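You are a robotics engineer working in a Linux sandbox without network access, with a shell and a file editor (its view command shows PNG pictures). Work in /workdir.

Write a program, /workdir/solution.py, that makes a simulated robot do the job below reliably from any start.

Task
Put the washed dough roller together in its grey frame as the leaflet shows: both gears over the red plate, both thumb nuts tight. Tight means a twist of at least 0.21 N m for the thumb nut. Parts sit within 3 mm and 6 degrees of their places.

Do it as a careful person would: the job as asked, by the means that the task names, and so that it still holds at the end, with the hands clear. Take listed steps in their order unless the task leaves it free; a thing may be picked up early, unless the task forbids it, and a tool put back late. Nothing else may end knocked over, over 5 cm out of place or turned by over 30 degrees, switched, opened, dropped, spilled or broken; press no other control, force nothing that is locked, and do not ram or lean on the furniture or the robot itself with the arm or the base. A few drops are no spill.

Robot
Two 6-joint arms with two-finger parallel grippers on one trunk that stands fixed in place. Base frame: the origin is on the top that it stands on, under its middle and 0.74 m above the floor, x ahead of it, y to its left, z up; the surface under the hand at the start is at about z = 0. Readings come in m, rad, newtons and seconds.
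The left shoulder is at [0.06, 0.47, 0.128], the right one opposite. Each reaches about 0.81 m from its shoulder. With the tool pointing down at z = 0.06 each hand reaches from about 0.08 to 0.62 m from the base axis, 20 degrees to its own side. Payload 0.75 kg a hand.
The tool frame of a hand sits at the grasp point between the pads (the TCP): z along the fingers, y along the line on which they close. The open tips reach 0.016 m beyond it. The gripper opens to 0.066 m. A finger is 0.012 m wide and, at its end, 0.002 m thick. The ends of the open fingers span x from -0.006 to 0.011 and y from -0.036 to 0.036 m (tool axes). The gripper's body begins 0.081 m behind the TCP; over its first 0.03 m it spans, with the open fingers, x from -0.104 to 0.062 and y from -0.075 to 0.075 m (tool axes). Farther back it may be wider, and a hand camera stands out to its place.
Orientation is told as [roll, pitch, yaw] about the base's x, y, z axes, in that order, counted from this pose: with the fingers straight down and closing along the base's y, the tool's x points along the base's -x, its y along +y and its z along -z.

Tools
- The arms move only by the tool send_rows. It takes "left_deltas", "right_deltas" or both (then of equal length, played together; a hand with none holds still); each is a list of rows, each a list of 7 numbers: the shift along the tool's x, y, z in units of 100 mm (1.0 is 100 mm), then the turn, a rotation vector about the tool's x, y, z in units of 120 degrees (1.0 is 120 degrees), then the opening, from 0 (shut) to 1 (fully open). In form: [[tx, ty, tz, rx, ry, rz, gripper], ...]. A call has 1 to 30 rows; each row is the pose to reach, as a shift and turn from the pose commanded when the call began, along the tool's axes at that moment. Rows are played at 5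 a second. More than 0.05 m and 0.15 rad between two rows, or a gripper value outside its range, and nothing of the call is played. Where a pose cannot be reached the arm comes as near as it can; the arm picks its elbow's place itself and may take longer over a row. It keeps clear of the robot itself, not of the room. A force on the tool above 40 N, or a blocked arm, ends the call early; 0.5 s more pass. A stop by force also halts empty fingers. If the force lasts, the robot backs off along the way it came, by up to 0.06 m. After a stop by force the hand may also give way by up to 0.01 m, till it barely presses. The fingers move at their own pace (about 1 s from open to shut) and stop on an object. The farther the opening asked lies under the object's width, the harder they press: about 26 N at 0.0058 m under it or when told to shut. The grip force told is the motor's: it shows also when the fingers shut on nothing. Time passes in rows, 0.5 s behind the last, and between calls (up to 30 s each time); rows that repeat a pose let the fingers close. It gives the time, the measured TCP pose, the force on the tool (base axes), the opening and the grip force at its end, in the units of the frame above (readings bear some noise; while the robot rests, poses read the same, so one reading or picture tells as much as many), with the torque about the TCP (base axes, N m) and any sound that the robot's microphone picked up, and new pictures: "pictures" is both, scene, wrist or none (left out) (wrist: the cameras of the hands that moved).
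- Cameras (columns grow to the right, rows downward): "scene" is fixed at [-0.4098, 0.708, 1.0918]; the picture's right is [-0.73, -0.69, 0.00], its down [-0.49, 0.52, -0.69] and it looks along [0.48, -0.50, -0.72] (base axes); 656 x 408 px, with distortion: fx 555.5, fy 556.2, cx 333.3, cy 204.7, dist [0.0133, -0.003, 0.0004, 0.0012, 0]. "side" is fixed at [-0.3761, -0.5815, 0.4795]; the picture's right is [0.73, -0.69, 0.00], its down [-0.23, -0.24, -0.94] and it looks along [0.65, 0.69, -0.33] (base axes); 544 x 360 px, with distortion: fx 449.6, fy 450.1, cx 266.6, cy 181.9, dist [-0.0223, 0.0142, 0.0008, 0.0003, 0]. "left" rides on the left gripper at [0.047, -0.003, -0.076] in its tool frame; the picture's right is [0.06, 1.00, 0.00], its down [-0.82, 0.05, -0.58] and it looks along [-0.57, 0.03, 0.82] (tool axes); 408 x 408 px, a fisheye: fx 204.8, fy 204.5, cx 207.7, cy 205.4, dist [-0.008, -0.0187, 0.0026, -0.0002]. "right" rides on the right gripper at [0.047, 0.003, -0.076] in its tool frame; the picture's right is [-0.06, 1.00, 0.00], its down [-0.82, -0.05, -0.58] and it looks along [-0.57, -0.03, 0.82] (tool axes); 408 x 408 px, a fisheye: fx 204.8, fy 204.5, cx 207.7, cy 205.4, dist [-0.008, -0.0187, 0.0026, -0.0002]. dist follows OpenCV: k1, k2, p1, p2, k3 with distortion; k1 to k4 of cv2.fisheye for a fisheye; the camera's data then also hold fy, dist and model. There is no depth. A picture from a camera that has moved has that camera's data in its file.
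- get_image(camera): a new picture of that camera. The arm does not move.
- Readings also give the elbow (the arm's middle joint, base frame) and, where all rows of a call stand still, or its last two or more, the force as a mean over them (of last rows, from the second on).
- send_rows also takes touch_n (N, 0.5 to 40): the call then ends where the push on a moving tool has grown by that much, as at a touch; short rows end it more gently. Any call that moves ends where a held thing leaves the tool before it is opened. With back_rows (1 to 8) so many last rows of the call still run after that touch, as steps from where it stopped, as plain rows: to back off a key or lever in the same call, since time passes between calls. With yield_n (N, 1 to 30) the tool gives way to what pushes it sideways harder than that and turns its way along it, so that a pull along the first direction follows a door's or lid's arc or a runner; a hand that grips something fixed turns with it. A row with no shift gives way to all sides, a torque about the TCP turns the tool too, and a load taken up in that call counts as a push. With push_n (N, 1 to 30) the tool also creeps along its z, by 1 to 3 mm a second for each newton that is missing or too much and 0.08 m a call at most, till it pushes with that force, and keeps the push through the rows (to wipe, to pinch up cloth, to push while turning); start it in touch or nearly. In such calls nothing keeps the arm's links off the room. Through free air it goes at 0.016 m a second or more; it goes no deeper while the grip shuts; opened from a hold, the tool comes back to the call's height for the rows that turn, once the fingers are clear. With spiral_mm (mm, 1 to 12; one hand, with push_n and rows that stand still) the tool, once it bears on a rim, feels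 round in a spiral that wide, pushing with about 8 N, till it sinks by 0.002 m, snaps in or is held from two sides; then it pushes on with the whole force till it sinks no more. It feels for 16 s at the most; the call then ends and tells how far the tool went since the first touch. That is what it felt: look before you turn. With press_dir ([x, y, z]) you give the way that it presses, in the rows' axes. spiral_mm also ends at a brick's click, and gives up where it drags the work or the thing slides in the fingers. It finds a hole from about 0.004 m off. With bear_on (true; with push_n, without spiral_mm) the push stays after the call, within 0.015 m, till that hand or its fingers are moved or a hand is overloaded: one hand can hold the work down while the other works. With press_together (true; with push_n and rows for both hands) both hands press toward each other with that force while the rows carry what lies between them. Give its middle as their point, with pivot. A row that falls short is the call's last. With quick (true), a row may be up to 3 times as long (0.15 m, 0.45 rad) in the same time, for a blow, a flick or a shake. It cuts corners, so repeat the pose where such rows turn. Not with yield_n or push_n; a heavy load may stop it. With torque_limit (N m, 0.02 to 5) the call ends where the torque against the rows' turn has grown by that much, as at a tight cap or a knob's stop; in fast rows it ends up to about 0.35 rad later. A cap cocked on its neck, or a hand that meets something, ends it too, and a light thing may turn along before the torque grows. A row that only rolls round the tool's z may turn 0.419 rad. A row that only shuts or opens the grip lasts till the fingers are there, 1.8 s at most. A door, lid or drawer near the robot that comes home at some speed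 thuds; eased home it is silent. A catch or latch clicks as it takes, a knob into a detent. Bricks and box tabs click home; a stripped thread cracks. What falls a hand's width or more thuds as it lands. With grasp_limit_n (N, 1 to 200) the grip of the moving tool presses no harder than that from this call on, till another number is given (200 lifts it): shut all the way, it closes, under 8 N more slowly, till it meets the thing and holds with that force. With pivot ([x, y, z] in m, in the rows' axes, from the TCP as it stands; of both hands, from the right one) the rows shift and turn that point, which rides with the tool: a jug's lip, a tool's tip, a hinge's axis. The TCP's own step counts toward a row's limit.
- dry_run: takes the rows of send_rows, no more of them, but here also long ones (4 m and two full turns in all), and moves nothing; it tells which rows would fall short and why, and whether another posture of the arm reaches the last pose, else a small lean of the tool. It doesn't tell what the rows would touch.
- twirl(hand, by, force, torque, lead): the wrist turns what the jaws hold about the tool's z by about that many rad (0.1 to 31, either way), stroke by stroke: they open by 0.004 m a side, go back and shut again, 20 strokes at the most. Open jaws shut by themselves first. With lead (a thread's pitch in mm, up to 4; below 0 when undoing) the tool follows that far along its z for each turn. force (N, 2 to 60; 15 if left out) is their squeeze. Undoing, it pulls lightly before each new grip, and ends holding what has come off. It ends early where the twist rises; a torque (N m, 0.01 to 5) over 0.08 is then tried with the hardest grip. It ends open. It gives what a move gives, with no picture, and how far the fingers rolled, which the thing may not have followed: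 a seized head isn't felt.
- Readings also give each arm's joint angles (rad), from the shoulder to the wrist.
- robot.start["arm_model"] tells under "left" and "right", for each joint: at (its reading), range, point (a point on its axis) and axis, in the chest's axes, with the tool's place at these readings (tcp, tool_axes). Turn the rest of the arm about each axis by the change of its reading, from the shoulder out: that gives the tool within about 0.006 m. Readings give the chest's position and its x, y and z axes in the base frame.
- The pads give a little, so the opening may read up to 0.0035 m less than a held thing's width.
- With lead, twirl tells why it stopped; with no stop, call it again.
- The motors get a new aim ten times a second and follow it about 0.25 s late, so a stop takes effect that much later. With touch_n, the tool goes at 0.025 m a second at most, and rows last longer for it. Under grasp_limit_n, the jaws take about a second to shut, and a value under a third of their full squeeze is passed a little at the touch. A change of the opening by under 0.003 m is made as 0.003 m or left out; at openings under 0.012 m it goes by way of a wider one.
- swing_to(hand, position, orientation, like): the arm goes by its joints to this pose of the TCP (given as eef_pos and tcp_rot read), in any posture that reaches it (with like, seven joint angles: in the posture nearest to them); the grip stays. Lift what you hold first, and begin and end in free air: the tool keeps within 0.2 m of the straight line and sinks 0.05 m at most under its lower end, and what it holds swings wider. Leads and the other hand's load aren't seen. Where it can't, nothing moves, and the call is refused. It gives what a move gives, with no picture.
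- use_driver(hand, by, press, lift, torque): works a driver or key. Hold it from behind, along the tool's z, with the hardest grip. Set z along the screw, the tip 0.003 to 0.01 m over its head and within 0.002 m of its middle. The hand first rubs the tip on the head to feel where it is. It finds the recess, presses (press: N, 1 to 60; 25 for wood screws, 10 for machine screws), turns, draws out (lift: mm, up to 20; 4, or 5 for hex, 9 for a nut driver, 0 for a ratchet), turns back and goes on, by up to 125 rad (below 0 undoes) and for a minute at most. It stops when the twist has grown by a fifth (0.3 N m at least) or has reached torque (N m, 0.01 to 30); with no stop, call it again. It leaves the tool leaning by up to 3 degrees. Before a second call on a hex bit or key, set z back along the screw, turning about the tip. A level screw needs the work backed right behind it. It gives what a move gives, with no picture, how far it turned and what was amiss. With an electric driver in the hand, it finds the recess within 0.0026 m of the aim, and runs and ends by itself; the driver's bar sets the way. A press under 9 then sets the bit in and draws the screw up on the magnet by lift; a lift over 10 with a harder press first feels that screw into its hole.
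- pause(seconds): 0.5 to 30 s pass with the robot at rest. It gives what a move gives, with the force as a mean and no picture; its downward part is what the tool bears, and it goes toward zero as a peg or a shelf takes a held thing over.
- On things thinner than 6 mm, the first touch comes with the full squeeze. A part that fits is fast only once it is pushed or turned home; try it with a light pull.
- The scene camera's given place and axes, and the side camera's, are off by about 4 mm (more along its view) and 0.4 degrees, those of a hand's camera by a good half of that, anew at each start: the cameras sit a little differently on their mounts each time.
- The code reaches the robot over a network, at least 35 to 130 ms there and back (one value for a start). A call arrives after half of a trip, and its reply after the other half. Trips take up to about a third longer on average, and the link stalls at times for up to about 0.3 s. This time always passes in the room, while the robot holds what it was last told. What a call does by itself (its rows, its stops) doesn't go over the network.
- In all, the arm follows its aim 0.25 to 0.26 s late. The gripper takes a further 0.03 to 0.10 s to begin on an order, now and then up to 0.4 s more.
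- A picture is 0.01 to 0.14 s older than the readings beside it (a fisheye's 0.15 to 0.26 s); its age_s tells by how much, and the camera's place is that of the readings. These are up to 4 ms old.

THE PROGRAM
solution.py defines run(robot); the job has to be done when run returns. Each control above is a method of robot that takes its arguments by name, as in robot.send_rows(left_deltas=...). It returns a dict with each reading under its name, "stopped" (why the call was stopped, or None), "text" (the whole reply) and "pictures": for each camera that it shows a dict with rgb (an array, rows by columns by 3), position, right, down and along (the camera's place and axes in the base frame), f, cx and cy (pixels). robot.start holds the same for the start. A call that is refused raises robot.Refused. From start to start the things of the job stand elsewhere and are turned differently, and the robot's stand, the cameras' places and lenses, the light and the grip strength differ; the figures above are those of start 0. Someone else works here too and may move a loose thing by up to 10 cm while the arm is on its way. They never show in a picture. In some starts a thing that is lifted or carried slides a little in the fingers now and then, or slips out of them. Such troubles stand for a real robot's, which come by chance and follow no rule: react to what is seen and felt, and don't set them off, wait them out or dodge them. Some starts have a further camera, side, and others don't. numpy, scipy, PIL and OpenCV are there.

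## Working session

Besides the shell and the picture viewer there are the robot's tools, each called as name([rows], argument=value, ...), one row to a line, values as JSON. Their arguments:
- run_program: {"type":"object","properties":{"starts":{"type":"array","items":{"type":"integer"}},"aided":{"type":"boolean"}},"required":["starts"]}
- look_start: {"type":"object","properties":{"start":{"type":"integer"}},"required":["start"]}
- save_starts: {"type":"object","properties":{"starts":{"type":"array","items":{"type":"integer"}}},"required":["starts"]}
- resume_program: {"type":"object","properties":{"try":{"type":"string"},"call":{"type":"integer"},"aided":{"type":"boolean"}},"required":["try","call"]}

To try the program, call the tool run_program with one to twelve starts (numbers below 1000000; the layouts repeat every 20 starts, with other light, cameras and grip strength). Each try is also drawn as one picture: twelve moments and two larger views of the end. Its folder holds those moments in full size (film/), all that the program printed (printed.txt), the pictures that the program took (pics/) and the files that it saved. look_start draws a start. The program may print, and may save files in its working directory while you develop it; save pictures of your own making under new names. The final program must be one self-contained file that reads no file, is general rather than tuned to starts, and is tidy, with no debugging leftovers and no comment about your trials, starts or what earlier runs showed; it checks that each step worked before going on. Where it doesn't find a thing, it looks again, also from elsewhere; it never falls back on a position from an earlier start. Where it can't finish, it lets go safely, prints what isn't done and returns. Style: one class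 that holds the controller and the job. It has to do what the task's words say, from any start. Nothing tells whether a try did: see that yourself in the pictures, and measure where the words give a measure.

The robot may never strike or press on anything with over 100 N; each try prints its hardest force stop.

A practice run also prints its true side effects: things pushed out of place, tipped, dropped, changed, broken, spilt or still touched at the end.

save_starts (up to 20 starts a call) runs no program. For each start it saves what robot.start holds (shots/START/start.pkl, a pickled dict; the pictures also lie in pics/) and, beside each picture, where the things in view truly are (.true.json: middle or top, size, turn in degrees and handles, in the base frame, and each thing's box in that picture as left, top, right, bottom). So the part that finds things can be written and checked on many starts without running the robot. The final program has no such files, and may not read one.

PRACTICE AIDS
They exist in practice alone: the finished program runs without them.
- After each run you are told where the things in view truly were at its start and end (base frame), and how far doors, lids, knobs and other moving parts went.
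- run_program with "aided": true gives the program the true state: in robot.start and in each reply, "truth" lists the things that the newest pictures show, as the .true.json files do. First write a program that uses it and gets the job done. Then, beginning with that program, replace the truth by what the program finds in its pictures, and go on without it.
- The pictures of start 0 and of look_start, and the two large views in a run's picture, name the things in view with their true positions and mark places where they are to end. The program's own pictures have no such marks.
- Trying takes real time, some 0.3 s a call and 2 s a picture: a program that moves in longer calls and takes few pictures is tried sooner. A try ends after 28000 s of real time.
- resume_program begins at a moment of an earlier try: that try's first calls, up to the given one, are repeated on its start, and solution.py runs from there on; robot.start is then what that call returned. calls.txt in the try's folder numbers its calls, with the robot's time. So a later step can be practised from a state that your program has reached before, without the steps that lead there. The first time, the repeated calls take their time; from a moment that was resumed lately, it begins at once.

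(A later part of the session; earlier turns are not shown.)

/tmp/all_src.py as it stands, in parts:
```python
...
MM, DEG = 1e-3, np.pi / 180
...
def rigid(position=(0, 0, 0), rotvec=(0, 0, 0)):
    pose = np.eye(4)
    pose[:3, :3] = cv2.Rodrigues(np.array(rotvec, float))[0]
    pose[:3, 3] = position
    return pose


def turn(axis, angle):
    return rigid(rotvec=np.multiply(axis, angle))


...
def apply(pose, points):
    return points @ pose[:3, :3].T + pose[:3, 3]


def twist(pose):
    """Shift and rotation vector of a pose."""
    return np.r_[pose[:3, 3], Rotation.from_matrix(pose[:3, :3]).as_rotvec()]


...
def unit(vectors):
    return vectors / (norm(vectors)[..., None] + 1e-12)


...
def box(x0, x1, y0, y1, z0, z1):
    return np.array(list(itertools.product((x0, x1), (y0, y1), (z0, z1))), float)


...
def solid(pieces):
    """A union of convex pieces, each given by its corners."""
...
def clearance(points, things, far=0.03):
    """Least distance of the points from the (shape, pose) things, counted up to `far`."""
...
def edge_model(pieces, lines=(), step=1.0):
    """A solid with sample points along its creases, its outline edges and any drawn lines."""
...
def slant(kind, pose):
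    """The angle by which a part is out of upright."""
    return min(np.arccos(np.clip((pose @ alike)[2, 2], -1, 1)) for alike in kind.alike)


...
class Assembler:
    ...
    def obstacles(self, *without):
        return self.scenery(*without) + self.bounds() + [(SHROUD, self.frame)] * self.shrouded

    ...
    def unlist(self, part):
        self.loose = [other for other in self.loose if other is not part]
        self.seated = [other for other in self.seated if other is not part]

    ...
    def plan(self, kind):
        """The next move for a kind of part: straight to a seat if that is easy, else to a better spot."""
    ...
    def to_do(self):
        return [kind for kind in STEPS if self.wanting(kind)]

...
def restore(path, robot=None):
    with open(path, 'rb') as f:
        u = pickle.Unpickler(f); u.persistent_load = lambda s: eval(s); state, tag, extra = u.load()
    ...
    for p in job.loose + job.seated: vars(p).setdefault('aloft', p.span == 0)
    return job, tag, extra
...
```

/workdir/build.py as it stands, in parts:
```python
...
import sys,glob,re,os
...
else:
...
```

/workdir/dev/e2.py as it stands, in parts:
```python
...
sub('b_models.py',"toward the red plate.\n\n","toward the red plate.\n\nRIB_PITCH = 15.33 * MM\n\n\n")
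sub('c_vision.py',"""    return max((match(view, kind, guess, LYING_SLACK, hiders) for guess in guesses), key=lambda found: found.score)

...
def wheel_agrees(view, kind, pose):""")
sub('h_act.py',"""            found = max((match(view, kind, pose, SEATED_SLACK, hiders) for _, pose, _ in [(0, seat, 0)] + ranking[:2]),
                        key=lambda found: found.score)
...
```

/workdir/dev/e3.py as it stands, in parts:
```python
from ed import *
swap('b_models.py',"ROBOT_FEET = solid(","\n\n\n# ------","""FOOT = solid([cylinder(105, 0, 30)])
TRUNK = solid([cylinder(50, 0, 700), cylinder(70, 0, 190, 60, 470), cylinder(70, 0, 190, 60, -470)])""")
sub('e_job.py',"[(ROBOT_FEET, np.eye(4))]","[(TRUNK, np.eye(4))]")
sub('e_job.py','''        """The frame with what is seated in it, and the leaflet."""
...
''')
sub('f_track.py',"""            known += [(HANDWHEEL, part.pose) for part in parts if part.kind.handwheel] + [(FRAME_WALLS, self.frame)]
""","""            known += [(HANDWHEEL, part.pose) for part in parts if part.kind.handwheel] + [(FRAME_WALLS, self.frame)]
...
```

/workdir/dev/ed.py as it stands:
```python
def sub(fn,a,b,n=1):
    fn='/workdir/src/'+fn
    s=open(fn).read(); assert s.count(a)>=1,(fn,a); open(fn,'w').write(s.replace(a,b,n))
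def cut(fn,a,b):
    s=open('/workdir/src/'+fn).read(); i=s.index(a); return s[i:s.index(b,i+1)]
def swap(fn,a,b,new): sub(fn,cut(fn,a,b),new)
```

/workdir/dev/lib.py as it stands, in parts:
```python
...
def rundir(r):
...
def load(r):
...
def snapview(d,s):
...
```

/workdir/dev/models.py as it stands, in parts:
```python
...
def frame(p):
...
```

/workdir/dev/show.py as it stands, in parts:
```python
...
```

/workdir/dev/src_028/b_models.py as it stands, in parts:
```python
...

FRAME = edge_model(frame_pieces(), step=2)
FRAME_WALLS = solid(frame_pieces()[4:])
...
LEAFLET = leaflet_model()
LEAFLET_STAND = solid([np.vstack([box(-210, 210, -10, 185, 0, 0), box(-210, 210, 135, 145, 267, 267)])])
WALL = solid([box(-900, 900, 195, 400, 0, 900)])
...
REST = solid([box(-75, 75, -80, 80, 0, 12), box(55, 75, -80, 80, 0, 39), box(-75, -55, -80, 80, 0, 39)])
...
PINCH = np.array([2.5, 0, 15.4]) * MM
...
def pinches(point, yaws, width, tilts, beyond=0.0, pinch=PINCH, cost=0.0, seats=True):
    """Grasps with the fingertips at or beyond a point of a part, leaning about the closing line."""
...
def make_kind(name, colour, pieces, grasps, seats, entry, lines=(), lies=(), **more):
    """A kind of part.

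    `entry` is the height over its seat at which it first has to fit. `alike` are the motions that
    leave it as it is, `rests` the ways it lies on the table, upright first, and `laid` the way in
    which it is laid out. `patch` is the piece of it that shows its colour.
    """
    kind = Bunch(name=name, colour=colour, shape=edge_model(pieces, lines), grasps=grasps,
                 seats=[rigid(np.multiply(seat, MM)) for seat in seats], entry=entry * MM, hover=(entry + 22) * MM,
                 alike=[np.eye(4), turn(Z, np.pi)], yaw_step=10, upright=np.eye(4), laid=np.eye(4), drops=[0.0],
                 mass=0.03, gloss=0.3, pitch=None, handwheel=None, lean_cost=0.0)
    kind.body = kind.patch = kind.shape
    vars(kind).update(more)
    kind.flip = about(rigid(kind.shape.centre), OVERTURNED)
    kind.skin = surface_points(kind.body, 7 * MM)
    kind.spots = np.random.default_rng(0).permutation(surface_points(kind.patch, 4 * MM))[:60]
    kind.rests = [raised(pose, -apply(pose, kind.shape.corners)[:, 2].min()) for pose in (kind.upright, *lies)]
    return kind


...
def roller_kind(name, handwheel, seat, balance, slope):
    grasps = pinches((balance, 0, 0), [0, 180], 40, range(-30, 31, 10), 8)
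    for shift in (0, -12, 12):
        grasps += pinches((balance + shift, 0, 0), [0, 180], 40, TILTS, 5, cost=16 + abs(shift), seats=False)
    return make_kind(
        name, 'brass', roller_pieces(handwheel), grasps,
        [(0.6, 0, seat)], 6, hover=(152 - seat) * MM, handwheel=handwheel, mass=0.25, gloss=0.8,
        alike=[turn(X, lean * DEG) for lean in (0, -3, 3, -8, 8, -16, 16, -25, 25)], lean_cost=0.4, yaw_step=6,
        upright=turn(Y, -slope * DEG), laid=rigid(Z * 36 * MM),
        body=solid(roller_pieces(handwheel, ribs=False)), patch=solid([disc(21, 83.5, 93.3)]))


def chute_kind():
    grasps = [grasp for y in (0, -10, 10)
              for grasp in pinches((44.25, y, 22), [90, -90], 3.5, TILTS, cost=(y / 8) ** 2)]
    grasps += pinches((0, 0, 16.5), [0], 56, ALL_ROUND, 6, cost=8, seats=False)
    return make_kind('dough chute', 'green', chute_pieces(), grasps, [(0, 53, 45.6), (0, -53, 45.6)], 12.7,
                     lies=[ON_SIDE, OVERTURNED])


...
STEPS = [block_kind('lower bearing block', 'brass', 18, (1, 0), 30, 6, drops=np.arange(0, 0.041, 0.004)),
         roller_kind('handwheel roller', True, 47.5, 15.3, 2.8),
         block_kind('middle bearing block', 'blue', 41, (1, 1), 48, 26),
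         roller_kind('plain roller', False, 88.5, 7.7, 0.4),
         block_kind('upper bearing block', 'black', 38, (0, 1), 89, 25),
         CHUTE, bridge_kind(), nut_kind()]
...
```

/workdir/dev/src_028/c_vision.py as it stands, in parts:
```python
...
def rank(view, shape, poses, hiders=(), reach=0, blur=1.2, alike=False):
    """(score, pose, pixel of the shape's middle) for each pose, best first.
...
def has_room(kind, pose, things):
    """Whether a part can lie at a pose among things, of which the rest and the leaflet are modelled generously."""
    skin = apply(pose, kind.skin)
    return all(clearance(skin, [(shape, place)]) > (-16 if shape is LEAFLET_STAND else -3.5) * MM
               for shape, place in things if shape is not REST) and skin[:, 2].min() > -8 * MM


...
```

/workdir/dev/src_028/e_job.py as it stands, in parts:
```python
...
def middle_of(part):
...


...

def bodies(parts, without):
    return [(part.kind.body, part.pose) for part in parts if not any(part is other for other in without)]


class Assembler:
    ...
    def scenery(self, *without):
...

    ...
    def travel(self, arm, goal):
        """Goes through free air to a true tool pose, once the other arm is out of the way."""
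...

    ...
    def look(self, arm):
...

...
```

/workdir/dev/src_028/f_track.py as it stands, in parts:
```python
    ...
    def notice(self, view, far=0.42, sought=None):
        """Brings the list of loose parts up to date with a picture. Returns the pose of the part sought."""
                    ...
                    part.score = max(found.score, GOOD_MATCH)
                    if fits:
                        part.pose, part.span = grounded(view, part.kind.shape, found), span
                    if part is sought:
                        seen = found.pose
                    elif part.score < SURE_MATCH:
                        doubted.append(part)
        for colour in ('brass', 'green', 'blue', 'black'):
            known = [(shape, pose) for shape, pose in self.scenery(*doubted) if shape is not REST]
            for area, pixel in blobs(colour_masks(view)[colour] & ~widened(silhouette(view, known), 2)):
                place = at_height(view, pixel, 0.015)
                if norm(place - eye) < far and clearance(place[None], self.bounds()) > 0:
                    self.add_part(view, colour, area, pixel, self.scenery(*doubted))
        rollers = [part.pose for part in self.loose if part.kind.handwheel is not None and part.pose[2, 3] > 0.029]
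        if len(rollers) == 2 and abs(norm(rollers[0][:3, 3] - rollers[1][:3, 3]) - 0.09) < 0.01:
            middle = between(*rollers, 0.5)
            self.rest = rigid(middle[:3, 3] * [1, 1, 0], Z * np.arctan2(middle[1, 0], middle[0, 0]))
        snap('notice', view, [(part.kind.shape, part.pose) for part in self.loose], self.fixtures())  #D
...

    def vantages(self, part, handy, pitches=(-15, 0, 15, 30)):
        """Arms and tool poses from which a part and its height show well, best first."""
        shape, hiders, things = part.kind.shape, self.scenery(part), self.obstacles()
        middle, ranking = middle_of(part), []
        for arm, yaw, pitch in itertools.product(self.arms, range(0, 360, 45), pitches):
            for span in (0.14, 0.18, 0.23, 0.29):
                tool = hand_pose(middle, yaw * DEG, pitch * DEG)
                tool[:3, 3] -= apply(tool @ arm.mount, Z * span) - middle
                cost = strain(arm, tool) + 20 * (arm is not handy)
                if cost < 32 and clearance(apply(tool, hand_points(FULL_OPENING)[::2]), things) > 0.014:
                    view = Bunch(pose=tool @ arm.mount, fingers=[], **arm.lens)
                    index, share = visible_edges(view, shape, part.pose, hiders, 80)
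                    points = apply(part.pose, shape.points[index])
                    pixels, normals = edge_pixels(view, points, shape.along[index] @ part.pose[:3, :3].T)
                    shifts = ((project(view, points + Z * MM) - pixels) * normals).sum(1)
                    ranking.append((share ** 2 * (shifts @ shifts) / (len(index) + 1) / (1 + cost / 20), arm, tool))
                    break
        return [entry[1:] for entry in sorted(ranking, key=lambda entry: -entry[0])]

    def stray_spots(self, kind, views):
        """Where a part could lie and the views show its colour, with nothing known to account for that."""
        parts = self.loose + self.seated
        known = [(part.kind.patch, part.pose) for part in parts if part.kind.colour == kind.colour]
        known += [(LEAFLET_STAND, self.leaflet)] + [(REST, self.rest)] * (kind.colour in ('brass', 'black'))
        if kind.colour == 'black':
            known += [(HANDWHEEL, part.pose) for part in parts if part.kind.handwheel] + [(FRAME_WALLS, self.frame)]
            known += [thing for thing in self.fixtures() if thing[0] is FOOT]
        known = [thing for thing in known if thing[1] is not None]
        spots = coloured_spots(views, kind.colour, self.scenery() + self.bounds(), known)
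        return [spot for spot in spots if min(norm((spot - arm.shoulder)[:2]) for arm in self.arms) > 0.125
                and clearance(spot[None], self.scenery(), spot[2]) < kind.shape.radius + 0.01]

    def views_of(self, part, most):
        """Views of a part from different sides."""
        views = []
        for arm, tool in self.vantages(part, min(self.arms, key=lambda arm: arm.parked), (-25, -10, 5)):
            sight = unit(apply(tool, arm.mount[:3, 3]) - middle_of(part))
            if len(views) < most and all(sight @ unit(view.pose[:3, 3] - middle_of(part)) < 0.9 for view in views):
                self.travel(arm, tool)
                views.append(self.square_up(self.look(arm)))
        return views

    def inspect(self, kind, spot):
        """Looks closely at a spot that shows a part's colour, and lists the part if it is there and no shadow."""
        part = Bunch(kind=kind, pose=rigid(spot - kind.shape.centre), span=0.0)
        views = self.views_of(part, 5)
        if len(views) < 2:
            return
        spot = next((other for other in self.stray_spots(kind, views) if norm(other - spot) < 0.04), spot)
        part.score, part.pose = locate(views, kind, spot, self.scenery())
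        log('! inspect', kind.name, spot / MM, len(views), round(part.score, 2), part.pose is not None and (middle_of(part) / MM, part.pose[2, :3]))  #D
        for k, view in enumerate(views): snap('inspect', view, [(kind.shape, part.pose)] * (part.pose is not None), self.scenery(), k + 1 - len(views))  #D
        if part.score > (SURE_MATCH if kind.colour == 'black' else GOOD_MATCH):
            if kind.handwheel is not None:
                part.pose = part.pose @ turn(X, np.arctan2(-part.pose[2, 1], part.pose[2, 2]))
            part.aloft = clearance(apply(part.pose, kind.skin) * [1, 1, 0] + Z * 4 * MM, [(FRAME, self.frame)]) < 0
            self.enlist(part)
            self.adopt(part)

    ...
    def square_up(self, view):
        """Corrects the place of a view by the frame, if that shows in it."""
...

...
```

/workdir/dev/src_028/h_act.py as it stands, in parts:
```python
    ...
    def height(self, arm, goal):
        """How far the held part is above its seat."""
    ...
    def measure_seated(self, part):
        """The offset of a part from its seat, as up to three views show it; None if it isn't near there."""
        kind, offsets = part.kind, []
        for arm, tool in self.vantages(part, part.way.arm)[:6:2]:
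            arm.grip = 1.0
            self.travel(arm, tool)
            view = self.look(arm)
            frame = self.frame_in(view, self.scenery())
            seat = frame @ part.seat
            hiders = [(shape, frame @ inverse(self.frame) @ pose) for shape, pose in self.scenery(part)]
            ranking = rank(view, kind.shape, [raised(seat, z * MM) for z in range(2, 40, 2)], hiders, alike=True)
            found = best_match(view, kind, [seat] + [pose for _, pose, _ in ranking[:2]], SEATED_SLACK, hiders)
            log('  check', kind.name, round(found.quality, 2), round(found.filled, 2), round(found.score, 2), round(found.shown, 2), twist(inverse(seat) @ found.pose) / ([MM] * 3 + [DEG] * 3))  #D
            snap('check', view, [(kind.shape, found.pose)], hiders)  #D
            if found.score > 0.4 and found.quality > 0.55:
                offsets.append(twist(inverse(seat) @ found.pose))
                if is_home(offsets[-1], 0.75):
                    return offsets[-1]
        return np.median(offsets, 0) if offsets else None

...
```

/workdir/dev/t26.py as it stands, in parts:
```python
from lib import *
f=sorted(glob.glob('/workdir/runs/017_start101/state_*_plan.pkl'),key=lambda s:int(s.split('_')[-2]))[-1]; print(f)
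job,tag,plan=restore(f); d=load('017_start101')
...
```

View /workdir/v/a.png

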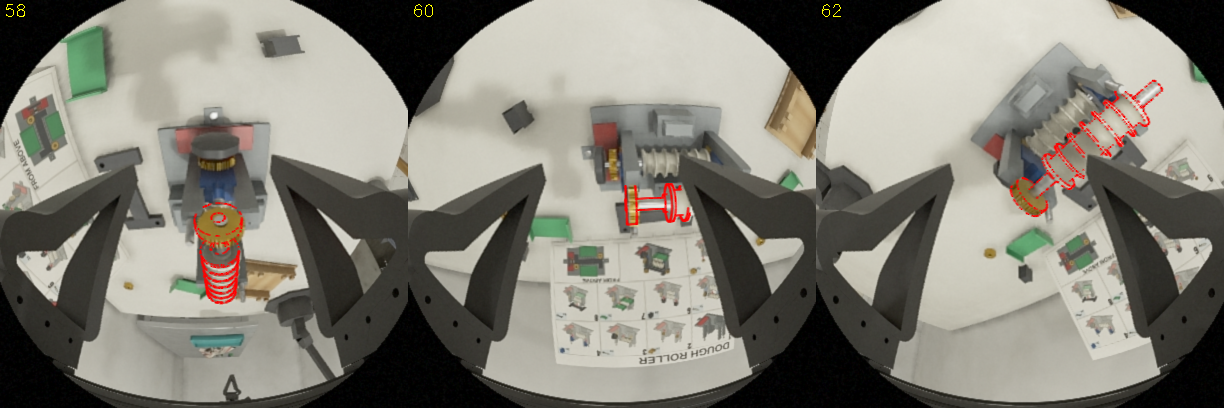

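```bash
cd /workdir/dev; cat > e4.py <<'EOF'
from ed import *
swap('b_models.py',"LEAFLET_STAND = solid(","WALL = ","""LEAFLET_STAND, LEAFLET_TOP = (
    solid([np.vstack([box(x, x + 105, y, 185, z, z), box(x, x + 105, 135, 145, 267, 267)]) for x in range(-210, 210, 105)])
    for y, z in ((-10, 0), (35, 80)))
""")
swap('b_models.py',"LEAFLET_STAND, LEAFLET_TOP = (","WALL = ","LEAFLET_STAND, LEAFLET_TOP = leaflet_room(0), leaflet_room(80)\n")
sub('b_models.py',"FRAME = edge_model(","""def leaflet_room(above):
    \"\"\"The space that the leaflet and its stand take up above a height.\"\"\"
    return solid([np.vstack([box(x, x + 105, 0.54 * above - 10, 185, above, above),
                             box(x, x + 105, 135, 145, 267, 267)]) for x in range(-210, 210, 105)])


FRAME = edge_model(""")
sub('b_models.py',"mass=0.03, gloss=0.3, pitch=None, handwheel=None, lean_cost=0.0)","mass=0.03, gloss=0.3, pitch=None, handwheel=None, lean_cost=0.0, leeway=3.5 * MM)")
sub('b_models.py',"upright=turn(Y, -slope * DEG), laid=rigid(Z * 36 * MM),","upright=turn(Y, -slope * DEG), laid=rigid(Z * 36 * MM), leeway=7 * MM,")
sub('b_models.py',"    which it is laid out. `patch` is the piece of it that shows its colour.\n","    which it is laid out. `patch` is the piece of it that shows its colour, and `leeway` how far it\n    may seem to sink into its neighbours.\n")
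sub('c_vision.py',"(-16 if shape is LEAFLET_STAND else -3.5) * MM\n","-(16 * MM if shape is LEAFLET_STAND else kind.leeway)\n")
sub('f_track.py',"""            known = [(shape, pose) for shape, pose in self.scenery(*doubted) if shape is not REST]
""","""            known = [(printed(colour) if shape is LEAFLET_STAND else shape, pose)
                     for shape, pose in self.scenery(*doubted) if shape is not REST]
""")
sub('f_track.py',"known += [(LEAFLET_STAND, self.leaflet)] +","known += [(printed(kind.colour), self.leaflet)] +")
sub('e_job.py',"def bodies(parts, without):","""def printed(colour):
    \"\"\"The piece of the leaflet whose print could be taken for a part of a colour.\"\"\"
    return LEAFLET_STAND if colour == 'black' else LEAFLET_TOP


def bodies(parts, without):""")
swap('f_track.py',"    def views_of(self, part, most):","    def inspect(",'''    def views_of(self, part, most, pitches=(-25, -10, 5)):
        """Views of a part from different sides, taken one after the other."""
        sights = []
        for arm, tool in self.vantages(part, pitches):
            sight = unit(apply(tool, arm.mount[:3, 3]) - middle_of(part))
            if len(sights) < most and all(sight @ other < np.cos(25 * DEG) for other in sights):
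                sights.append(sight)
                arm.grip = 1.0
                self.travel(arm, tool)
                yield self.square_up(self.look(arm))

''')
sub('f_track.py',"views = self.views_of(part, 5)","views = list(self.views_of(part, 5))")
sub('f_track.py',"def vantages(self, part, handy, pitches=(-15, 0, 15, 30)):","def vantages(self, part, pitches):")
sub('f_track.py',"        middle, ranking = middle_of(part), []\n","        middle, handy, ranking = middle_of(part), min(self.arms, key=lambda arm: arm.parked), []\n")
swap('h_act.py',"        kind, offsets = part.kind, []\n","            ranking = rank(view, kind.shape, [raised","""        kind, seat, hiders, offsets = part.kind, self.frame @ part.seat, self.scenery(part), []
        for view in self.views_of(part, 3, (-15, 0, 15, 30)):
""")
EOF
python e4.py; sed -n '/def measure_seated/,/def confirm/p' ../src/h_act.py; cat > t56.py <<'EOF'
from lib import *
run,k,pics=sys.argv[1],int(sys.argv[2]),eval(sys.argv[3])
d=load(run)
f=sorted(glob.glob(rundir(run)+'/state_*_slip.pkl'),key=lambda f:int(f.split('_')[-2]))
job,_,_=restore(f[int(sys.argv[4]) if len(sys.argv)>4 else -1]); 
for a in job.arms: a.part=None
job.tumbled.add(STEPS[k].name)
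for pic in pics:
    s=[s for s in d['snaps'] if s['pic']==pic and s['tag']=='notice'][0]
    v=snapview(d,s); t=time.time(); job.notice(v); print(pic,round(time.time()-t,1),len(job.loose),[(middle_of(p)/MM,round(p.score,2)) for p in job.loose if p.kind is STEPS[k]])
t=time.time(); print(job.plan(STEPS[k]) is not None, time.time()-t)
EOF
python t56.py 029_start8 1 'range(30,40)'
```

```text
    def measure_seated(self, part):
        """The offset of a part from its seat, as up to three views show it; None if it isn't near there."""
        kind, seat, hiders, offsets = part.kind, self.frame @ part.seat, self.scenery(part), []
        for view in self.views_of(part, 3, (-15, 0, 15, 30)):
            ranking = rank(view, kind.shape, [raised(seat, z * MM) for z in range(2, 40, 2)], hiders, alike=True)
            found = best_match(view, kind, [seat] + [pose for _, pose, _ in ranking[:2]], SEATED_SLACK, hiders)
            log('  check', kind.name, round(found.quality, 2), round(found.filled, 2), round(found.score, 2), round(found.shown, 2), twist(inverse(seat) @ found.pose) / ([MM] * 3 + [DEG] * 3))  #D
            snap('check', view, [(kind.shape, found.pose)], hiders)  #D
            if found.score > 0.4 and found.quality > 0.55:
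                offsets.append(twist(inverse(seat) @ found.pose))
                if is_home(offsets[-1], 0.75):
                    return offsets[-1]
        return np.median(offsets, 0) if offsets else None

    def confirm(self, part):
30 1.2 10 []
31 0.5 10 []
32 0.5 10 []
33 0.4 11 []
34 0.4 11 []
35 1.2 11 []
36 0.7 11 []
37 2.0 12 [(array([ 446.76,  216.62,   23.24]), np.float64(0.74))]
38 0.9 12 [(array([ 445.55,  215.93,   23.24]), np.float64(0.73))]
39 0.8 12 [(array([ 445.55,  215.93,   23.24]), np.float64(0.73))]
PLAN handwheel roller left from [ 431.13 214.55 22.53] to [ 0.6 0. ] via None cost 12.7=3.6+9.1+0.0 tilt 24 drop 0.0
True 1.3138365745544434
```

```bash
cd /workdir; DROP=0.5 ONLY='[5,6,7]' python build.py dev
```

```text
2379 lines
```

run_program(starts=[21,23,24,26,30,35], aided=true)

```text
start 21: the program ran to its end; ended at 1254 s after 713 calls; force stops 0; side effects: none; picture: runs/030_start21/film.png
truly, at the start (base frame, m): lower bearing block middle [0.429, -0.408, 0.009], turned 68.0 degrees; lower bearing block middle [0.437, -0.259, 0.009], turned -22.0 degrees; middle bearing block middle [0.213, 0.01, 0.021], turned -27.0 degrees; middle bearing block middle [0.158, -0.122, 0.021], turned 82.0 degrees; upper bearing block middle [0.203, -0.24, 0.019], turned -141.0 degrees; upper bearing block middle [0.373, -0.267, 0.019], turned 29.0 degrees; handwheel roller middle [0.32, 0.164, 0.036], turned -91.0 degrees; plain roller middle [0.41, 0.17, 0.036], turned -92.0 degrees; dough chute middle [0.52, 0.22, 0.017], turned 25.0 degrees; dough chute middle [0.336, -0.372, 0.017], turned 3.0 degrees; bridge bar middle [0.453, -0.03, 0.006], turned -86.0 degrees; thumb nut middle [0.654, 0.224, 0.008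], turned -63.0 degrees; thumb nut middle [0.24, -0.344, 0.008], turned 150.0 degrees; roller rest middle [0.365, 0.177, 0.02], turned -91.0 degrees
truly, at the end (base frame, m): lower bearing block middle [0.32, -0.145, 0.039], turned -90.0 degrees; lower bearing block middle [0.32, -0.015, 0.039], turned -90.0 degrees; middle bearing block middle [0.32, -0.015, 0.069], turned 90.0 degrees; middle bearing block middle [0.32, -0.145, 0.069], turned 90.0 degrees; upper bearing block middle [0.32, -0.015, 0.108], turned 90.0 degrees; upper bearing block middle [0.32, -0.145, 0.108], turned 90.0 degrees; handwheel roller middle [0.321, -0.095, 0.048], turned -90.0 degrees; plain roller middle [0.32, -0.086, 0.089], turned -90.0 degrees; dough chute middle [0.267, -0.08, 0.063], turned 89.0 degrees; dough chute middle [0.373, -0.08, 0.063], turned -90.0 degrees; bridge bar middle [0.32, -0.081, 0.134], turned -90.0 degrees; thumb nut middle [0.293, -0.015, 0.148], turned 148.0 degrees; thumb nut middle [0.347, -0.145, 0.148], turned -10.0 degrees; roller rest middle [0.363, 0.176, 0.02], turned -91.0 degrees
calls 713 pics 94 cpu 126

start 23: the program ran to its end; ended at 1593 s after 891 calls; force stops 0; side effects: none; picture: runs/030_start23/film.png
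truly, at the start (base frame, m): lower bearing block middle [0.313, -0.215, 0.009], turned 159.0 degrees; lower bearing block middle [0.277, -0.104, 0.009], turned 33.0 degrees; middle bearing block middle [0.166, -0.254, 0.021], turned 127.0 degrees; middle bearing block middle [0.465, -0.201, 0.021], turned -140.0 degrees; upper bearing block middle [0.031, -0.115, 0.019], turned 81.0 degrees; upper bearing block middle [0.44, -0.324, 0.019], turned -35.0 degrees; handwheel roller middle [0.245, 0.337, 0.036], turned -86.0 degrees; plain roller middle [0.334, 0.352, 0.036], turned -86.0 degrees; dough chute middle [0.539, 0.402, 0.017], turned 51.0 degrees; dough chute middle [0.366, -0.122, 0.017], turned -94.0 degrees; bridge bar middle [0.356, 0.033, 0.006], turned -95.0 degrees; thumb nut middle [0.056, 0.344, 0.008], turned -13.0 degrees; thumb nut middle [0.247, -0.235, 0.008], turned 80.0 degrees; dough roller leaflet middle [0.523, 0.071, 0.133], turned -88.0 degrees; roller rest middle [0.288, 0.355, 0.02], turned -86.0 degrees
truly, at the end (base frame, m): lower bearing block middle [0.22, 0.005, 0.039], turned 90.0 degrees; lower bearing block middle [0.22, 0.135, 0.039], turned -90.0 degrees; middle bearing block middle [0.22, 0.005, 0.069], turned -90.0 degrees; middle bearing block middle [0.22, 0.135, 0.069], turned -90.0 degrees; upper bearing block middle [0.22, 0.135, 0.108], turned -90.0 degrees; upper bearing block middle [0.22, 0.005, 0.108], turned 90.0 degrees; handwheel roller middle [0.22, 0.055, 0.048], turned -90.0 degrees; plain roller middle [0.22, 0.064, 0.089], turned -90.0 degrees; dough chute middle [0.273, 0.07, 0.063], turned -90.0 degrees; dough chute middle [0.167, 0.07, 0.063], turned 89.0 degrees; bridge bar middle [0.22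, 0.069, 0.134], turned -90.0 degrees; thumb nut middle [0.193, 0.135, 0.148], turned -123.0 degrees; thumb nut middle [0.247, 0.005, 0.148], turned -114.0 degrees; roller rest middle [0.288, 0.355, 0.02], turned -86.0 degrees
calls 891 pics 135 cpu 208

start 24: the program ran to its end; ended at 1202 s after 720 calls; force stops 0; side effects: none; picture: runs/030_start24/film.png
truly, at the start (base frame, m): lower bearing block middle [0.488, -0.216, 0.009], turned -167.0 degrees; lower bearing block middle [0.428, -0.063, 0.009], turned 136.0 degrees; middle bearing block middle [0.298, -0.106, 0.021], turned 111.0 degrees; middle bearing block middle [0.171, -0.063, 0.021], turned 45.0 degrees; upper bearing block middle [0.095, -0.135, 0.019], turned -59.0 degrees; upper bearing block middle [0.446, -0.156, 0.019], turned -102.0 degrees; handwheel roller middle [0.283, 0.366, 0.036], turned -90.0 degrees; plain roller middle [0.373, 0.375, 0.036], turned -90.0 degrees; dough chute middle [0.55, 0.451, 0.017], turned 69.0 degrees; dough chute middle [0.466, -0.323, 0.017], turned -117.0 degrees; bridge bar middle [0.452, 0.062, 0.006], turned -92.0 degrees; thumb nut middle [0.149, 0.242, 0.008], turned -83.0 degrees; thumb nut middle [0.564, -0.159, 0.008], turned -35.0 degrees; dough roller leaflet middle [0.631, 0.105, 0.133], turned -91.0 degrees; roller rest middle [0.327, 0.381, 0.02], turned -90.0 degrees
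truly, at the end (base frame, m): lower bearing block middle [0.32, 0.005, 0.039], turned -90.0 degrees; lower bearing block middle [0.32, 0.135, 0.039], turned -90.0 degrees; middle bearing block middle [0.32, 0.005, 0.069], turned 90.0 degrees; middle bearing block middle [0.32, 0.135, 0.069], turned -90.0 degrees; upper bearing block middle [0.32, 0.135, 0.108], turned 90.0 degrees; upper bearing block middle [0.32, 0.005, 0.108], turned -90.0 degrees; handwheel roller middle [0.32, 0.055, 0.048], turned -90.0 degrees; plain roller middle [0.32, 0.064, 0.089], turned -90.0 degrees; dough chute middle [0.373, 0.07, 0.063], turned -90.0 degrees; dough chute middle [0.267, 0.07, 0.063], turned 90.0 degrees; bridge bar middle [0.321, 0.069, 0.134], turned -90.0 degrees; thumb nut middle [0.293, 0.135, 0.148], turned -72.0 degrees; thumb nut middle [0.347, 0.005, 0.148], turned -128.0 degrees; roller rest middle [0.327, 0.381, 0.02], turned -90.0 degrees
calls 720 pics 91 cpu 100

start 26: the program ran to its end; ended at 716 s after 347 calls; force stops 0; side effects: none; picture: runs/030_start26/film.png
truly, at the start (base frame, m): lower bearing block middle [0.545, -0.217, 0.009], turned -103.0 degrees; lower bearing block middle [0.429, -0.181, 0.009], turned -144.0 degrees; middle bearing block middle [0.29, -0.11, 0.021], turned 128.0 degrees; middle bearing block middle [0.16, 0.083, 0.021], turned -41.0 degrees; upper bearing block middle [0.214, -0.084, 0.019], turned 46.0 degrees; upper bearing block middle [0.55, -0.298, 0.019], turned 37.0 degrees; handwheel roller middle [0.269, 0.346, 0.036], turned -68.0 degrees; plain roller middle [0.349, 0.388, 0.036], turned -68.0 degrees; dough chute middle [0.522, 0.35, 0.017], turned 115.0 degrees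; dough chute middle [0.277, -0.217, 0.017], turned 71.0 degrees; bridge bar middle [0.458, 0.164, 0.006], turned -102.0 degrees; thumb nut middle [0.504, 0.489, 0.008], turned 16.0 degrees; thumb nut middle [0.368, -0.214, 0.008], turned -148.0 degrees; dough roller leaflet middle [0.634, 0.07, 0.133], turned -90.0 degrees; roller rest middle [0.305, 0.376, 0.02], turned -68.0 degrees
truly, at the end (base frame, m): lower bearing block middle [0.32, 0.005, 0.039], turned -90.0 degrees; lower bearing block middle [0.32, 0.135, 0.039], turned -90.0 degrees; middle bearing block middle [0.32, 0.005, 0.069], turned 90.0 degrees; middle bearing block middle [0.32, 0.135, 0.069], turned 90.0 degrees; upper bearing block middle [0.214, -0.084, 0.019], turned 46.0 degrees; upper bearing block middle [0.55, -0.298, 0.019], turned 37.0 degrees; handwheel roller middle [0.321, 0.055, 0.048], turned -90.0 degrees; plain roller middle [0.364, 0.381, 0.051], turned -67.0 degrees; dough chute middle [0.522, 0.35, 0.017], turned 115.0 degrees; dough chute middle [0.277, -0.217, 0.017], turned 71.0 degrees; bridge bar middle [0.458, 0.164, 0.006], turned -102.0 degrees; thumb nut middle [0.504, 0.489, 0.008], turned 16.0 degrees; thumb nut middle [0.368, -0.214, 0.008], turned -148.0 degrees; roller rest middle [0.316, 0.38, 0.02], turned -67.0 degrees
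Not done: no plain roller was found. Still to set in: plain roller, upper bearing block, dough chute, bridge bar, thumb nut.
calls 347 pics 109 cpu 102

start 30: the program ran to its end; ended at 1063 s after 652 calls; force stops 0; side effects: none; picture: runs/030_start30/film.png
truly, at the start (base frame, m): lower bearing block middle [0.337, -0.301, 0.009], turned -164.0 degrees; lower bearing block middle [0.4, -0.471, 0.009], turned -160.0 degrees; middle bearing block middle [0.233, -0.293, 0.021], turned -39.0 degrees; middle bearing block middle [0.068, -0.192, 0.021], turned -66.0 degrees; upper bearing block middle [0.133, -0.164, 0.019], turned -7.0 degrees; upper bearing block middle [0.112, -0.036, 0.019], turned 26.0 degrees; handwheel roller middle [0.149, 0.138, 0.036], turned -89.0 degrees; plain roller middle [0.239, 0.148, 0.036], turned -89.0 degrees; dough chute middle [0.355, 0.185, 0.017], turned -64.0 degrees; dough chute middle [0.491, -0.442, 0.017], turned -65.0 degrees; bridge bar middle [0.419, -0.087, 0.006], turned -90.0 degrees; thumb nut middle [0.451, 0.276, 0.008], turned -143.0 degrees; thumb nut middle [0.063, -0.124, 0.008], turned -13.0 degrees; dough roller leaflet middle [0.582, -0.087, 0.133], turned -90.0 degrees
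truly, at the end (base frame, m): lower bearing block middle [0.27, -0.015, 0.039], turned 90.0 degrees; lower bearing block middle [0.27, -0.145, 0.039], turned 90.0 degrees; middle bearing block middle [0.27, -0.145, 0.069], turned 90.0 degrees; middle bearing block middle [0.27, -0.015, 0.069], turned 90.0 degrees; upper bearing block middle [0.27, -0.015, 0.108], turned 90.0 degrees; upper bearing block middle [0.27, -0.145, 0.108], turned -90.0 degrees; handwheel roller middle [0.27, -0.095, 0.048], turned -90.0 degrees; plain roller middle [0.27, -0.086, 0.089], turned -90.0 degrees; dough chute middle [0.217, -0.081, 0.063], turned 90.0 degrees; dough chute middle [0.323, -0.08, 0.063], turned -90.0 degrees; bridge bar middle [0.271, -0.08, 0.134], turned 90.0 degrees; thumb nut middle [0.243, -0.015, 0.148], turned -148.0 degrees; thumb nut middle [0.297, -0.145, 0.148], turned 154.0 degrees; roller rest middle [0.193, 0.153, 0.02], turned -89.0 degrees
calls 652 pics 80 cpu 88

start 35: the program ran to its end; ended at 740 s after 365 calls; force stops 0; side effects: none; picture: runs/030_start35/film.png
truly, at the start (base frame, m): lower bearing block middle [0.536, -0.435, 0.009], turned -49.0 degrees; lower bearing block middle [0.186, -0.053, 0.009], turned 94.0 degrees; middle bearing block middle [0.39, 0.13, 0.021], turned -26.0 degrees; middle bearing block middle [0.361, -0.358, 0.021], turned -73.0 degrees; upper bearing block middle [0.552, -0.359, 0.019], turned -111.0 degrees; upper bearing block middle [0.238, -0.25, 0.019], turned 107.0 degrees; handwheel roller middle [0.174, 0.255, 0.036], turned -111.0 degrees; plain roller middle [0.262, 0.232, 0.036], turned -111.0 degrees; dough chute middle [0.402, 0.261, 0.017], turned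 -31.0 degrees; dough chute middle [0.474, -0.26, 0.017], turned 86.0 degrees; bridge bar middle [0.46, -0.042, 0.006], turned -86.0 degrees; thumb nut middle [0.586, 0.279, 0.008], turned 38.0 degrees; thumb nut middle [0.434, -0.356, 0.008], turned -133.0 degrees; roller rest middle [0.221, 0.253, 0.02], turned -111.0 degrees
truly, at the end (base frame, m): lower bearing block middle [0.32, -0.095, 0.039], turned -90.0 degrees; lower bearing block middle [0.32, 0.035, 0.039], turned -90.0 degrees; middle bearing block middle [0.32, 0.035, 0.069], turned -90.0 degrees; middle bearing block middle [0.32, -0.095, 0.069], turned 90.0 degrees; upper bearing block middle [0.32, 0.035, 0.108], turned -90.0 degrees; upper bearing block middle [0.32, -0.095, 0.108], turned 90.0 degrees; handwheel roller middle [0.32, -0.045, 0.048], turned -90.0 degrees; plain roller middle [0.32, -0.036, 0.089], turned -90.0 degrees; dough chute middle [0.267, -0.03, 0.063], turned 90.0 degrees; dough chute middle [0.101, 0.102, 0.017], turned -60.0 degrees; bridge bar middle [0.46, -0.042, 0.006], turned -86.0 degrees; thumb nut middle [0.586, 0.279, 0.008], turned 38.0 degrees; thumb nut middle [0.434, -0.356, 0.008], turned -133.0 degrees; roller rest middle [0.219, 0.254, 0.02], turned -111.0 degrees
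Not done: no dough chute was found that a hand can take. Still to set in: dough chute, bridge bar, thumb nut.
calls 365 pics 73 cpu 139
```

```bash
cd /workdir; python dev/sum.py 030 20 | cut -c1-140 | sed 's/ <.*>$//' | grep -v "heard\|entered"
```

```text
030_start21
 66 p23   unlist lower bearing block [ 434.9 -260. ] 0.34 0.02 0.11
 66 p23 NO PLAN lower bearing block 0 [] [42]
367 p76 ! DROP thumb nut [150.3 -0.9 142.3]
369 p76 SLIP thumb nut [ 315.6 -232.3 142.2]
030_start23
140 p36   seated [ 0.2 -0.9 -5. -0.2 0.1 -0.1]
145 p37   check middle bearing block 0.77 0.82 0.77 0.75 [ 0. 0.2 5. 0.8 0.7 -0. ]
150 p38   check middle bearing block 0.77 0.88 0.77 0.75 [-0.7 0.1 5.3 0.5 1. 0. ]
155 p39   check middle bearing block 0.79 0.51 0.64 0.52 [ 0. -0.2 5.3 0. 0.9 0.6]
155 p39 ! rework handwheel roller
232 p51   held 0.73 0.23 0.94 [ 0.1 0.1 4.2 0. -0. 0.3] w 39.2
302 p62 STOP send_rows stopped in row 1 (left hand): the held thing left the tool; the commanded pose is now the measured one at [ 100.9 -13
302 p62 SLIP upper bearing block [ 101.4 -141.4 47.6]
311 p65   unlist upper bearing block [116.4 -59.5] 0.44 0.73 0.36
387 p78 ! DROP dough chute [ 63.6 27.3 189.6]
389 p78 SLIP dough chute [ 247.2 8.2 189.7]
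429 p96 ! inspect dough chute [448.8 -58.7 84. ] 4 0.25 (([449.1, -57.7, 50.3]), ([-0.9, -0.4, -0.1]))
446 p101! inspect dough chute [ 285.8 51.6 127.5] 5 0.77 (([ 256.4, 22.5, 141.6]), ([-0.9, 0.3, 0.4]))
513 p111SLIP bridge bar [ 332.7 47.3 183.3]
728 p126STOP send_rows stopped in row 6 (left hand): the held thing left the tool; the commanded pose is now the measured one at [362.8 -2.4
728 p126SLIP thumb nut [363. -2.7 43. ]
030_start24
280 p57 ! DROP dough chute [ 53.3 -88. 250. ]
282 p57 SLIP dough chute [ 231.1 13.5 250.7]
305 p63   seated [-0.3 1.2 2.4 0.2 0.1 -0.1]
323 p66 ! DROP dough chute [-31.7 66.3 266.3]
325 p66 SLIP dough chute [ 385.2 99.3 269.9]
326 p66    > send_rows left hand out of reach, approached as far as the arm can: row 2 (row 2: joint 5 at its end (1 is at the shoulder); sh
326 p66 STOP send_rows left hand out of reach, approached as far as the arm can: row 2 (row 2: joint 5 at its end (1 is at the shoulder); sh
361 p75   held 0.84 0.94 0.71 [ 2.3 0. 6.3 0. 1.7 -0.1] w 27.4
535 p82   held 0.82 0.93 0.79 [-0.6 -0.2 -5.3 0.4 0.6 0.1] w 29.1
536 p82 ! DROP thumb nut [ 91.6 76.1 167.2]
538 p82 SLIP thumb nut [394.2 -25.6 166.1]
030_start26
 79 p25   held 0.79 0.86 0.95 [ 3. -0.1 4.1 0.2 12.8 0.3] w 22.2
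101 p28 STOP send_rows stopped in row 8 (left hand): the held thing left the tool; the commanded pose is now the measured one at [ 321.4 262
101 p28 SLIP handwheel roller [ 317.1 280.2 180.1]
202 p45 NO PLAN plain roller 0 [] [17]
254 p66 STOP send_rows stopped in row 6 (left hand): the held thing left the tool; the commanded pose is now the measured one at [ 400.6 282
254 p66 SLIP plain roller [ 397.7 292.2 134.3]
278 p77   unlist plain roller [ 356.8 390.9] 0.37 0.5 0.32
278 p77 NO PLAN plain roller 0 [] [17]
295 p85   unlist plain roller [ 356.8 391.8] 0.38 0.5 0.34
295 p85 NO PLAN plain roller 0 [] [17]
312 p93   unlist plain roller [ 356.6 390.3] 0.37 0.41 0.32
312 p93 NO PLAN plain roller 0 [] [17]
329 p101  unlist plain roller [ 357. 389.9] 0.4 0.3 0.35
329 p101NO PLAN plain roller 0 [] [17]
346 p109  unlist plain roller [ 356.5 391.2] 0.4 0.38 0.34
346 p109NO PLAN plain roller 0 [] [17]
346 p109GIVE UP no plain roller was found
030_start30
258 p55 ! DROP dough chute [ 45.7 96.4 93.1]
260 p55 SLIP dough chute [ 367.1 -126. 92.8]
278 p61   held 0.83 0.84 0.65 [-1.7 -0.2 4.3 1.3 -2.7 -0.1] w 3.0
030_start35
314 p63 ! DROP dough chute [ 113.4 64. 211.2]
316 p63 SLIP dough chute [ 386.5 -147.8 211.3]
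358 p71 NO PLAN dough chute 1 [22] [11]
361 p72 NO PLAN dough chute 1 [22] [11]
364 p73 NO PLAN dough chute 1 [22] [11]
364 p73 GIVE UP no dough chute was found that a hand can take
```

```bash
cd /workdir; grep -h "PLAN dough\|unlist\|set down\|close look" runs/030_start35/log.txt | tail -12 | cut -c1-190; ls runs/030_start35/state_3* runs/030_start26/state_2[5-7]*; cd dev; python show.py 030_start35 64,65,68,70,71,72 1 3
```

```text
297 p60 PLAN dough chute right from [ 470. -266.1 -0. ] to [ 0. 53.] via None cost 2.3=0.1+0.7+1.6 tilt 10 drop 0.0
302 p61   close look 0.8 [ 3.8 -5.7 -0. -0. -0. 0.1] z -4.2
304 p62   close look 0.81 [ 0.1 -0.1 -0. -0. -0. 0. ] z -4.2
320 p65 PLAN dough chute right from [ 356.5 -256.8 34. ] to [ 0. 53.] via (([140., -60.]), ([ 0., 0., -1.])) cost 8.0=0.0+0.0+8.0 tilt 0 drop 0.0
322 p66   close look 0.82 [ 4.7 -0.3 -0. 0. 0. -0.4] z -2.2
334 p68   set down [-0.3 -1.8 -1.7 -0.9 0.1 0.1]
337 p68 PLAN dough chute left from [140. -60. 34.] to [ 0. 53.] via (([ 100., 100.]), ([ 0., 0., -1.])) cost 8.0=0.0+0.0+8.0 tilt 0 drop 0.0
342 p69   close look 0.82 [-0.3 -0.7 -0. -0. 0. 0.7] z 2.3
355 p71   set down [-0.2 3.9 -1.5 0.9 -0. -0. ]
358 p71 NO PLAN dough chute 1 [22] [11]
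361 p72 NO PLAN dough chute 1 [22] [11]
364 p73 NO PLAN dough chute 1 [22] [11]
runs/030_start26/state_254_slip.pkl
runs/030_start26/state_276_plan.pkl
runs/030_start26/state_278_plan.pkl
runs/030_start35/state_316_slip.pkl
runs/030_start35/state_320_plan.pkl
runs/030_start35/state_337_plan.pkl
runs/030_start35/state_358_plan.pkl
```

View /workdir/v/a.png

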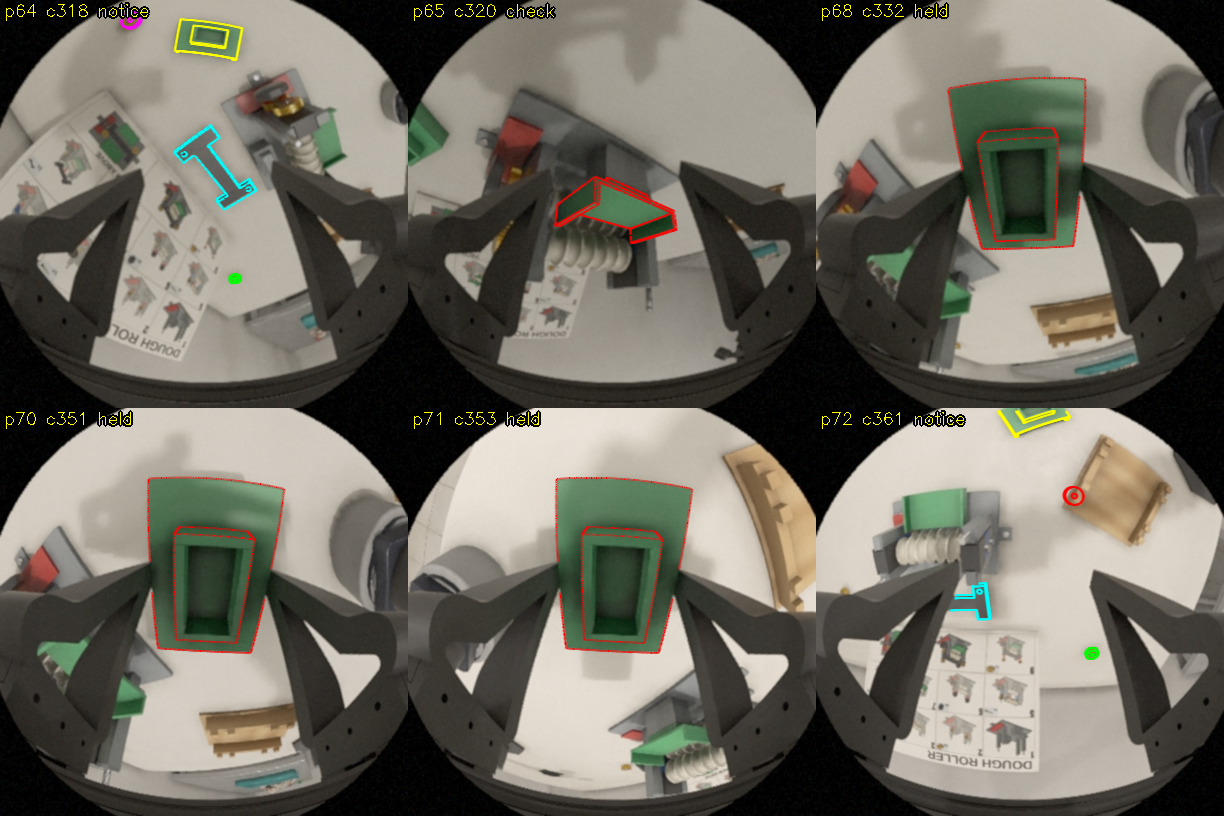

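```bash
cd /workdir/dev; cat > t60.py <<'EOF'
"""offline: can every kind be brought to its seat from every resting pose at random spots"""
from lib import *
import lib
lib.log=lambda *a:None
rng=np.random.default_rng(int(sys.argv[2]) if len(sys.argv)>2 else 0)
N=int(sys.argv[3]) if len(sys.argv)>3 else 3
states={}
for run in sorted(glob.glob('/workdir/runs/02[68]_*')):
    for f in glob.glob(run+'/state_*_plan.pkl'):
        job,_,_=restore(f); states.setdefault([k is job.to_do()[0] for k in STEPS].index(True),[]).append(f)
for k in eval(sys.argv[1]):
    kind=STEPS[k]
    for r,rest in list(enumerate(kind.rests))[(len(kind.rests)>1):]:
        out=[]
        for n in range(N):
            f=rng.choice(states[k]); job,_,_=restore(f)
            parts=[p for p in job.loose if p.kind is kind]
            if not parts: continue
            part=parts[0]
            for p in parts[1:]: job.unlist(p)
            while 1:
                a=rng.uniform(0,6.28); pose=rigid(job.frame[:3,3]+rng.uniform(.1,.33)*np.array([np.cos(a),np.sin(a),0]),Z*rng.uniform(0,6.28))@rest
                if clearance(apply(pose,kind.skin),job.obstacles(part))>.002 and pose[0,3]>.03: break
            part.pose=pose; job.tumbled.add(kind.name); t=time.time(); seq=''
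            for step in range(8):
                plan=job.plan(kind)
                if not plan: seq+='X'; break
                if plan.spot is None: seq+='S'; break
                plan.part.pose=plan.spot@plan.place.alike; seq+=('%d'%round(slant(kind,part.pose)/1.57)) if plan.part is part else 'n'
            out.append(f"{seq}({time.time()-t:.0f}s)"+('' if seq[-1]=='S' else f" {f[14:]} {twist(pose)[:2]/MM} end {part.pose[:2,3]/MM}"))
        print(kind.name,r,rest[2,:3].round(),*out,flush=True)
EOF
python - <<'EOF'
from ed import *
sub('b_models.py',"""6, cost=8, seats=False)
    return make_kind('dough chute'""","""6, cost=8, seats=False)
    grasps += pinches((0, 0, 7), [90, -90], 49, range(110, 251, 10), 2, cost=8, seats=False)
    return make_kind('dough chute'""")
EOF
(timeout 560 python t60.py '[5,6]' 0 5 > /tmp/o1 2>&1 &) ; timeout 560 python t60.py '[7,4]' 0 4; cat /tmp/o1
```

```text
thumb nut 1 [-1.  0.  0.] 100S(27s) 0S(11s) 10S(37s) 10S(17s)
thumb nut 2 [ 0.  0. -1.] 10S(15s) 10S(18s) 110S(53s) 10S(15s)
upper bearing block 1 [-1.  0.  0.] 0S(4s) 10S(9s) 10S(12s) 10S(13s)
upper bearing block 2 [ 0.  1.  0.] 1S(2s) 1S(4s) 1S(5s) 1S(4s)
upper bearing block 3 [ 0.  0. -1.] 1S(5s) 1S(5s) 1S(3s) 1S(5s)
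dough chute 1 [ 0.  1.  0.] S(1s) 0S(6s) 1S(5s) 1S(5s) S(1s)
dough chute 2 [ 0.  0. -1.] 1S(9s) 1S(12s) 10S(10s) 1S(6s) 21S(15s)
bridge bar 1 [ 0.  1.  0.] X(18s) 026_start125/state_335_plan.pkl [ 510.54 -145.92] end [ 510.54 -145.92] X(19s) 026_start133/state_336_plan.pkl [ 88.5   25.06] end [ 88.5   25.06] X(20s) 026_start126/state_312_plan.pkl [ 164.01   87.45] end [ 164.01   87.45] X(16s) 026_start134/state_320_plan.pkl [ 293.28 -169.94] end [ 293.28 -169.94] X(16s) 028_start146/state_314_plan.pkl [  91.33 -160.38] end [  91.33 -160.38]
bridge bar 2 [ 0.  0. -1.] 2X(12s) 028_start141/state_419_plan.pkl [  94.34 -159.1 ] end [ 140.   60.] 22X(18s) 028_start146/state_314_plan.pkl [  59.09  239.74] end [ 100. -100.] 22X(14s) 026_start127/state_381_plan.pkl [423.06 -98.43] end [ 100.  100.] 22X(18s) 026_start126/state_312_plan.pkl [169.45 -24.61] end [ 100. -100.] 2X(6s) 028_start140/state_317_plan.pkl [ 365.63 -201.12] end [ 100. -100.]
```

```bash
cd /workdir/dev; python - <<'EOF'
from ed import *
sub('b_models.py',"""2, cost=8, seats=False)
    return make_kind('bridge bar'""","""2, cost=8, seats=False)
    for y, yaw in itertools.product((26, -26), (90, -90)):
        grasps += pinches((65, y, 6), [yaw], 24, np.sign(y * yaw) * np.arange(-140, -39, 10), 3, cost=8, seats=False)
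    return make_kind('bridge bar'""")
EOF
python - <<'EOF'
import sys; sys.path.insert(0,'/workdir/dev')
from lib import *
for g in STEPS[6].grasps[45::11]: print(apply(g.tool,PINCH)/MM, -g.tool[:3,2])
EOF
(timeout 560 python t60.py '[6]' 0 6 > /tmp/o1 2>&1 &) ; timeout 560 python t60.py '[0,2,1,3]' 0 4; cat /tmp/o1
```

```text
[ 65.    27.93   8.3 ] [-0.   -0.64 -0.77]
[ 65.    27.93   8.3 ] [ 0.   -0.64 -0.77]
[ 65.   -27.93   8.3 ] [ 0.    0.64 -0.77]
[ 65.   -27.93   8.3 ] [-0.    0.64 -0.77]
lower bearing block 1 [-1.  0.  0.] 10S(10s) 0S(9s) 0S(7s) 10S(18s)
lower bearing block 2 [ 0.  1.  0.] 1S(15s) S(1s) S(2s) S(1s)
lower bearing block 3 [ 0.  0. -1.] 1S(6s) 21S(16s) 1S(8s) 21S(28s)
middle bearing block 1 [-1.  0.  0.] 0S(6s) 0S(16s) 0S(4s) 0S(16s)
middle bearing block 2 [ 0.  1.  0.] 1S(5s) S(1s) 1S(3s) 1S(4s)
handwheel roller 0 [ 0.  0.  1.] S(20s) S(1s) S(1s) S(2s)
plain roller 0 [ 0.  0.  1.] S(0s) 0S(9s) S(1s) S(1s)
```

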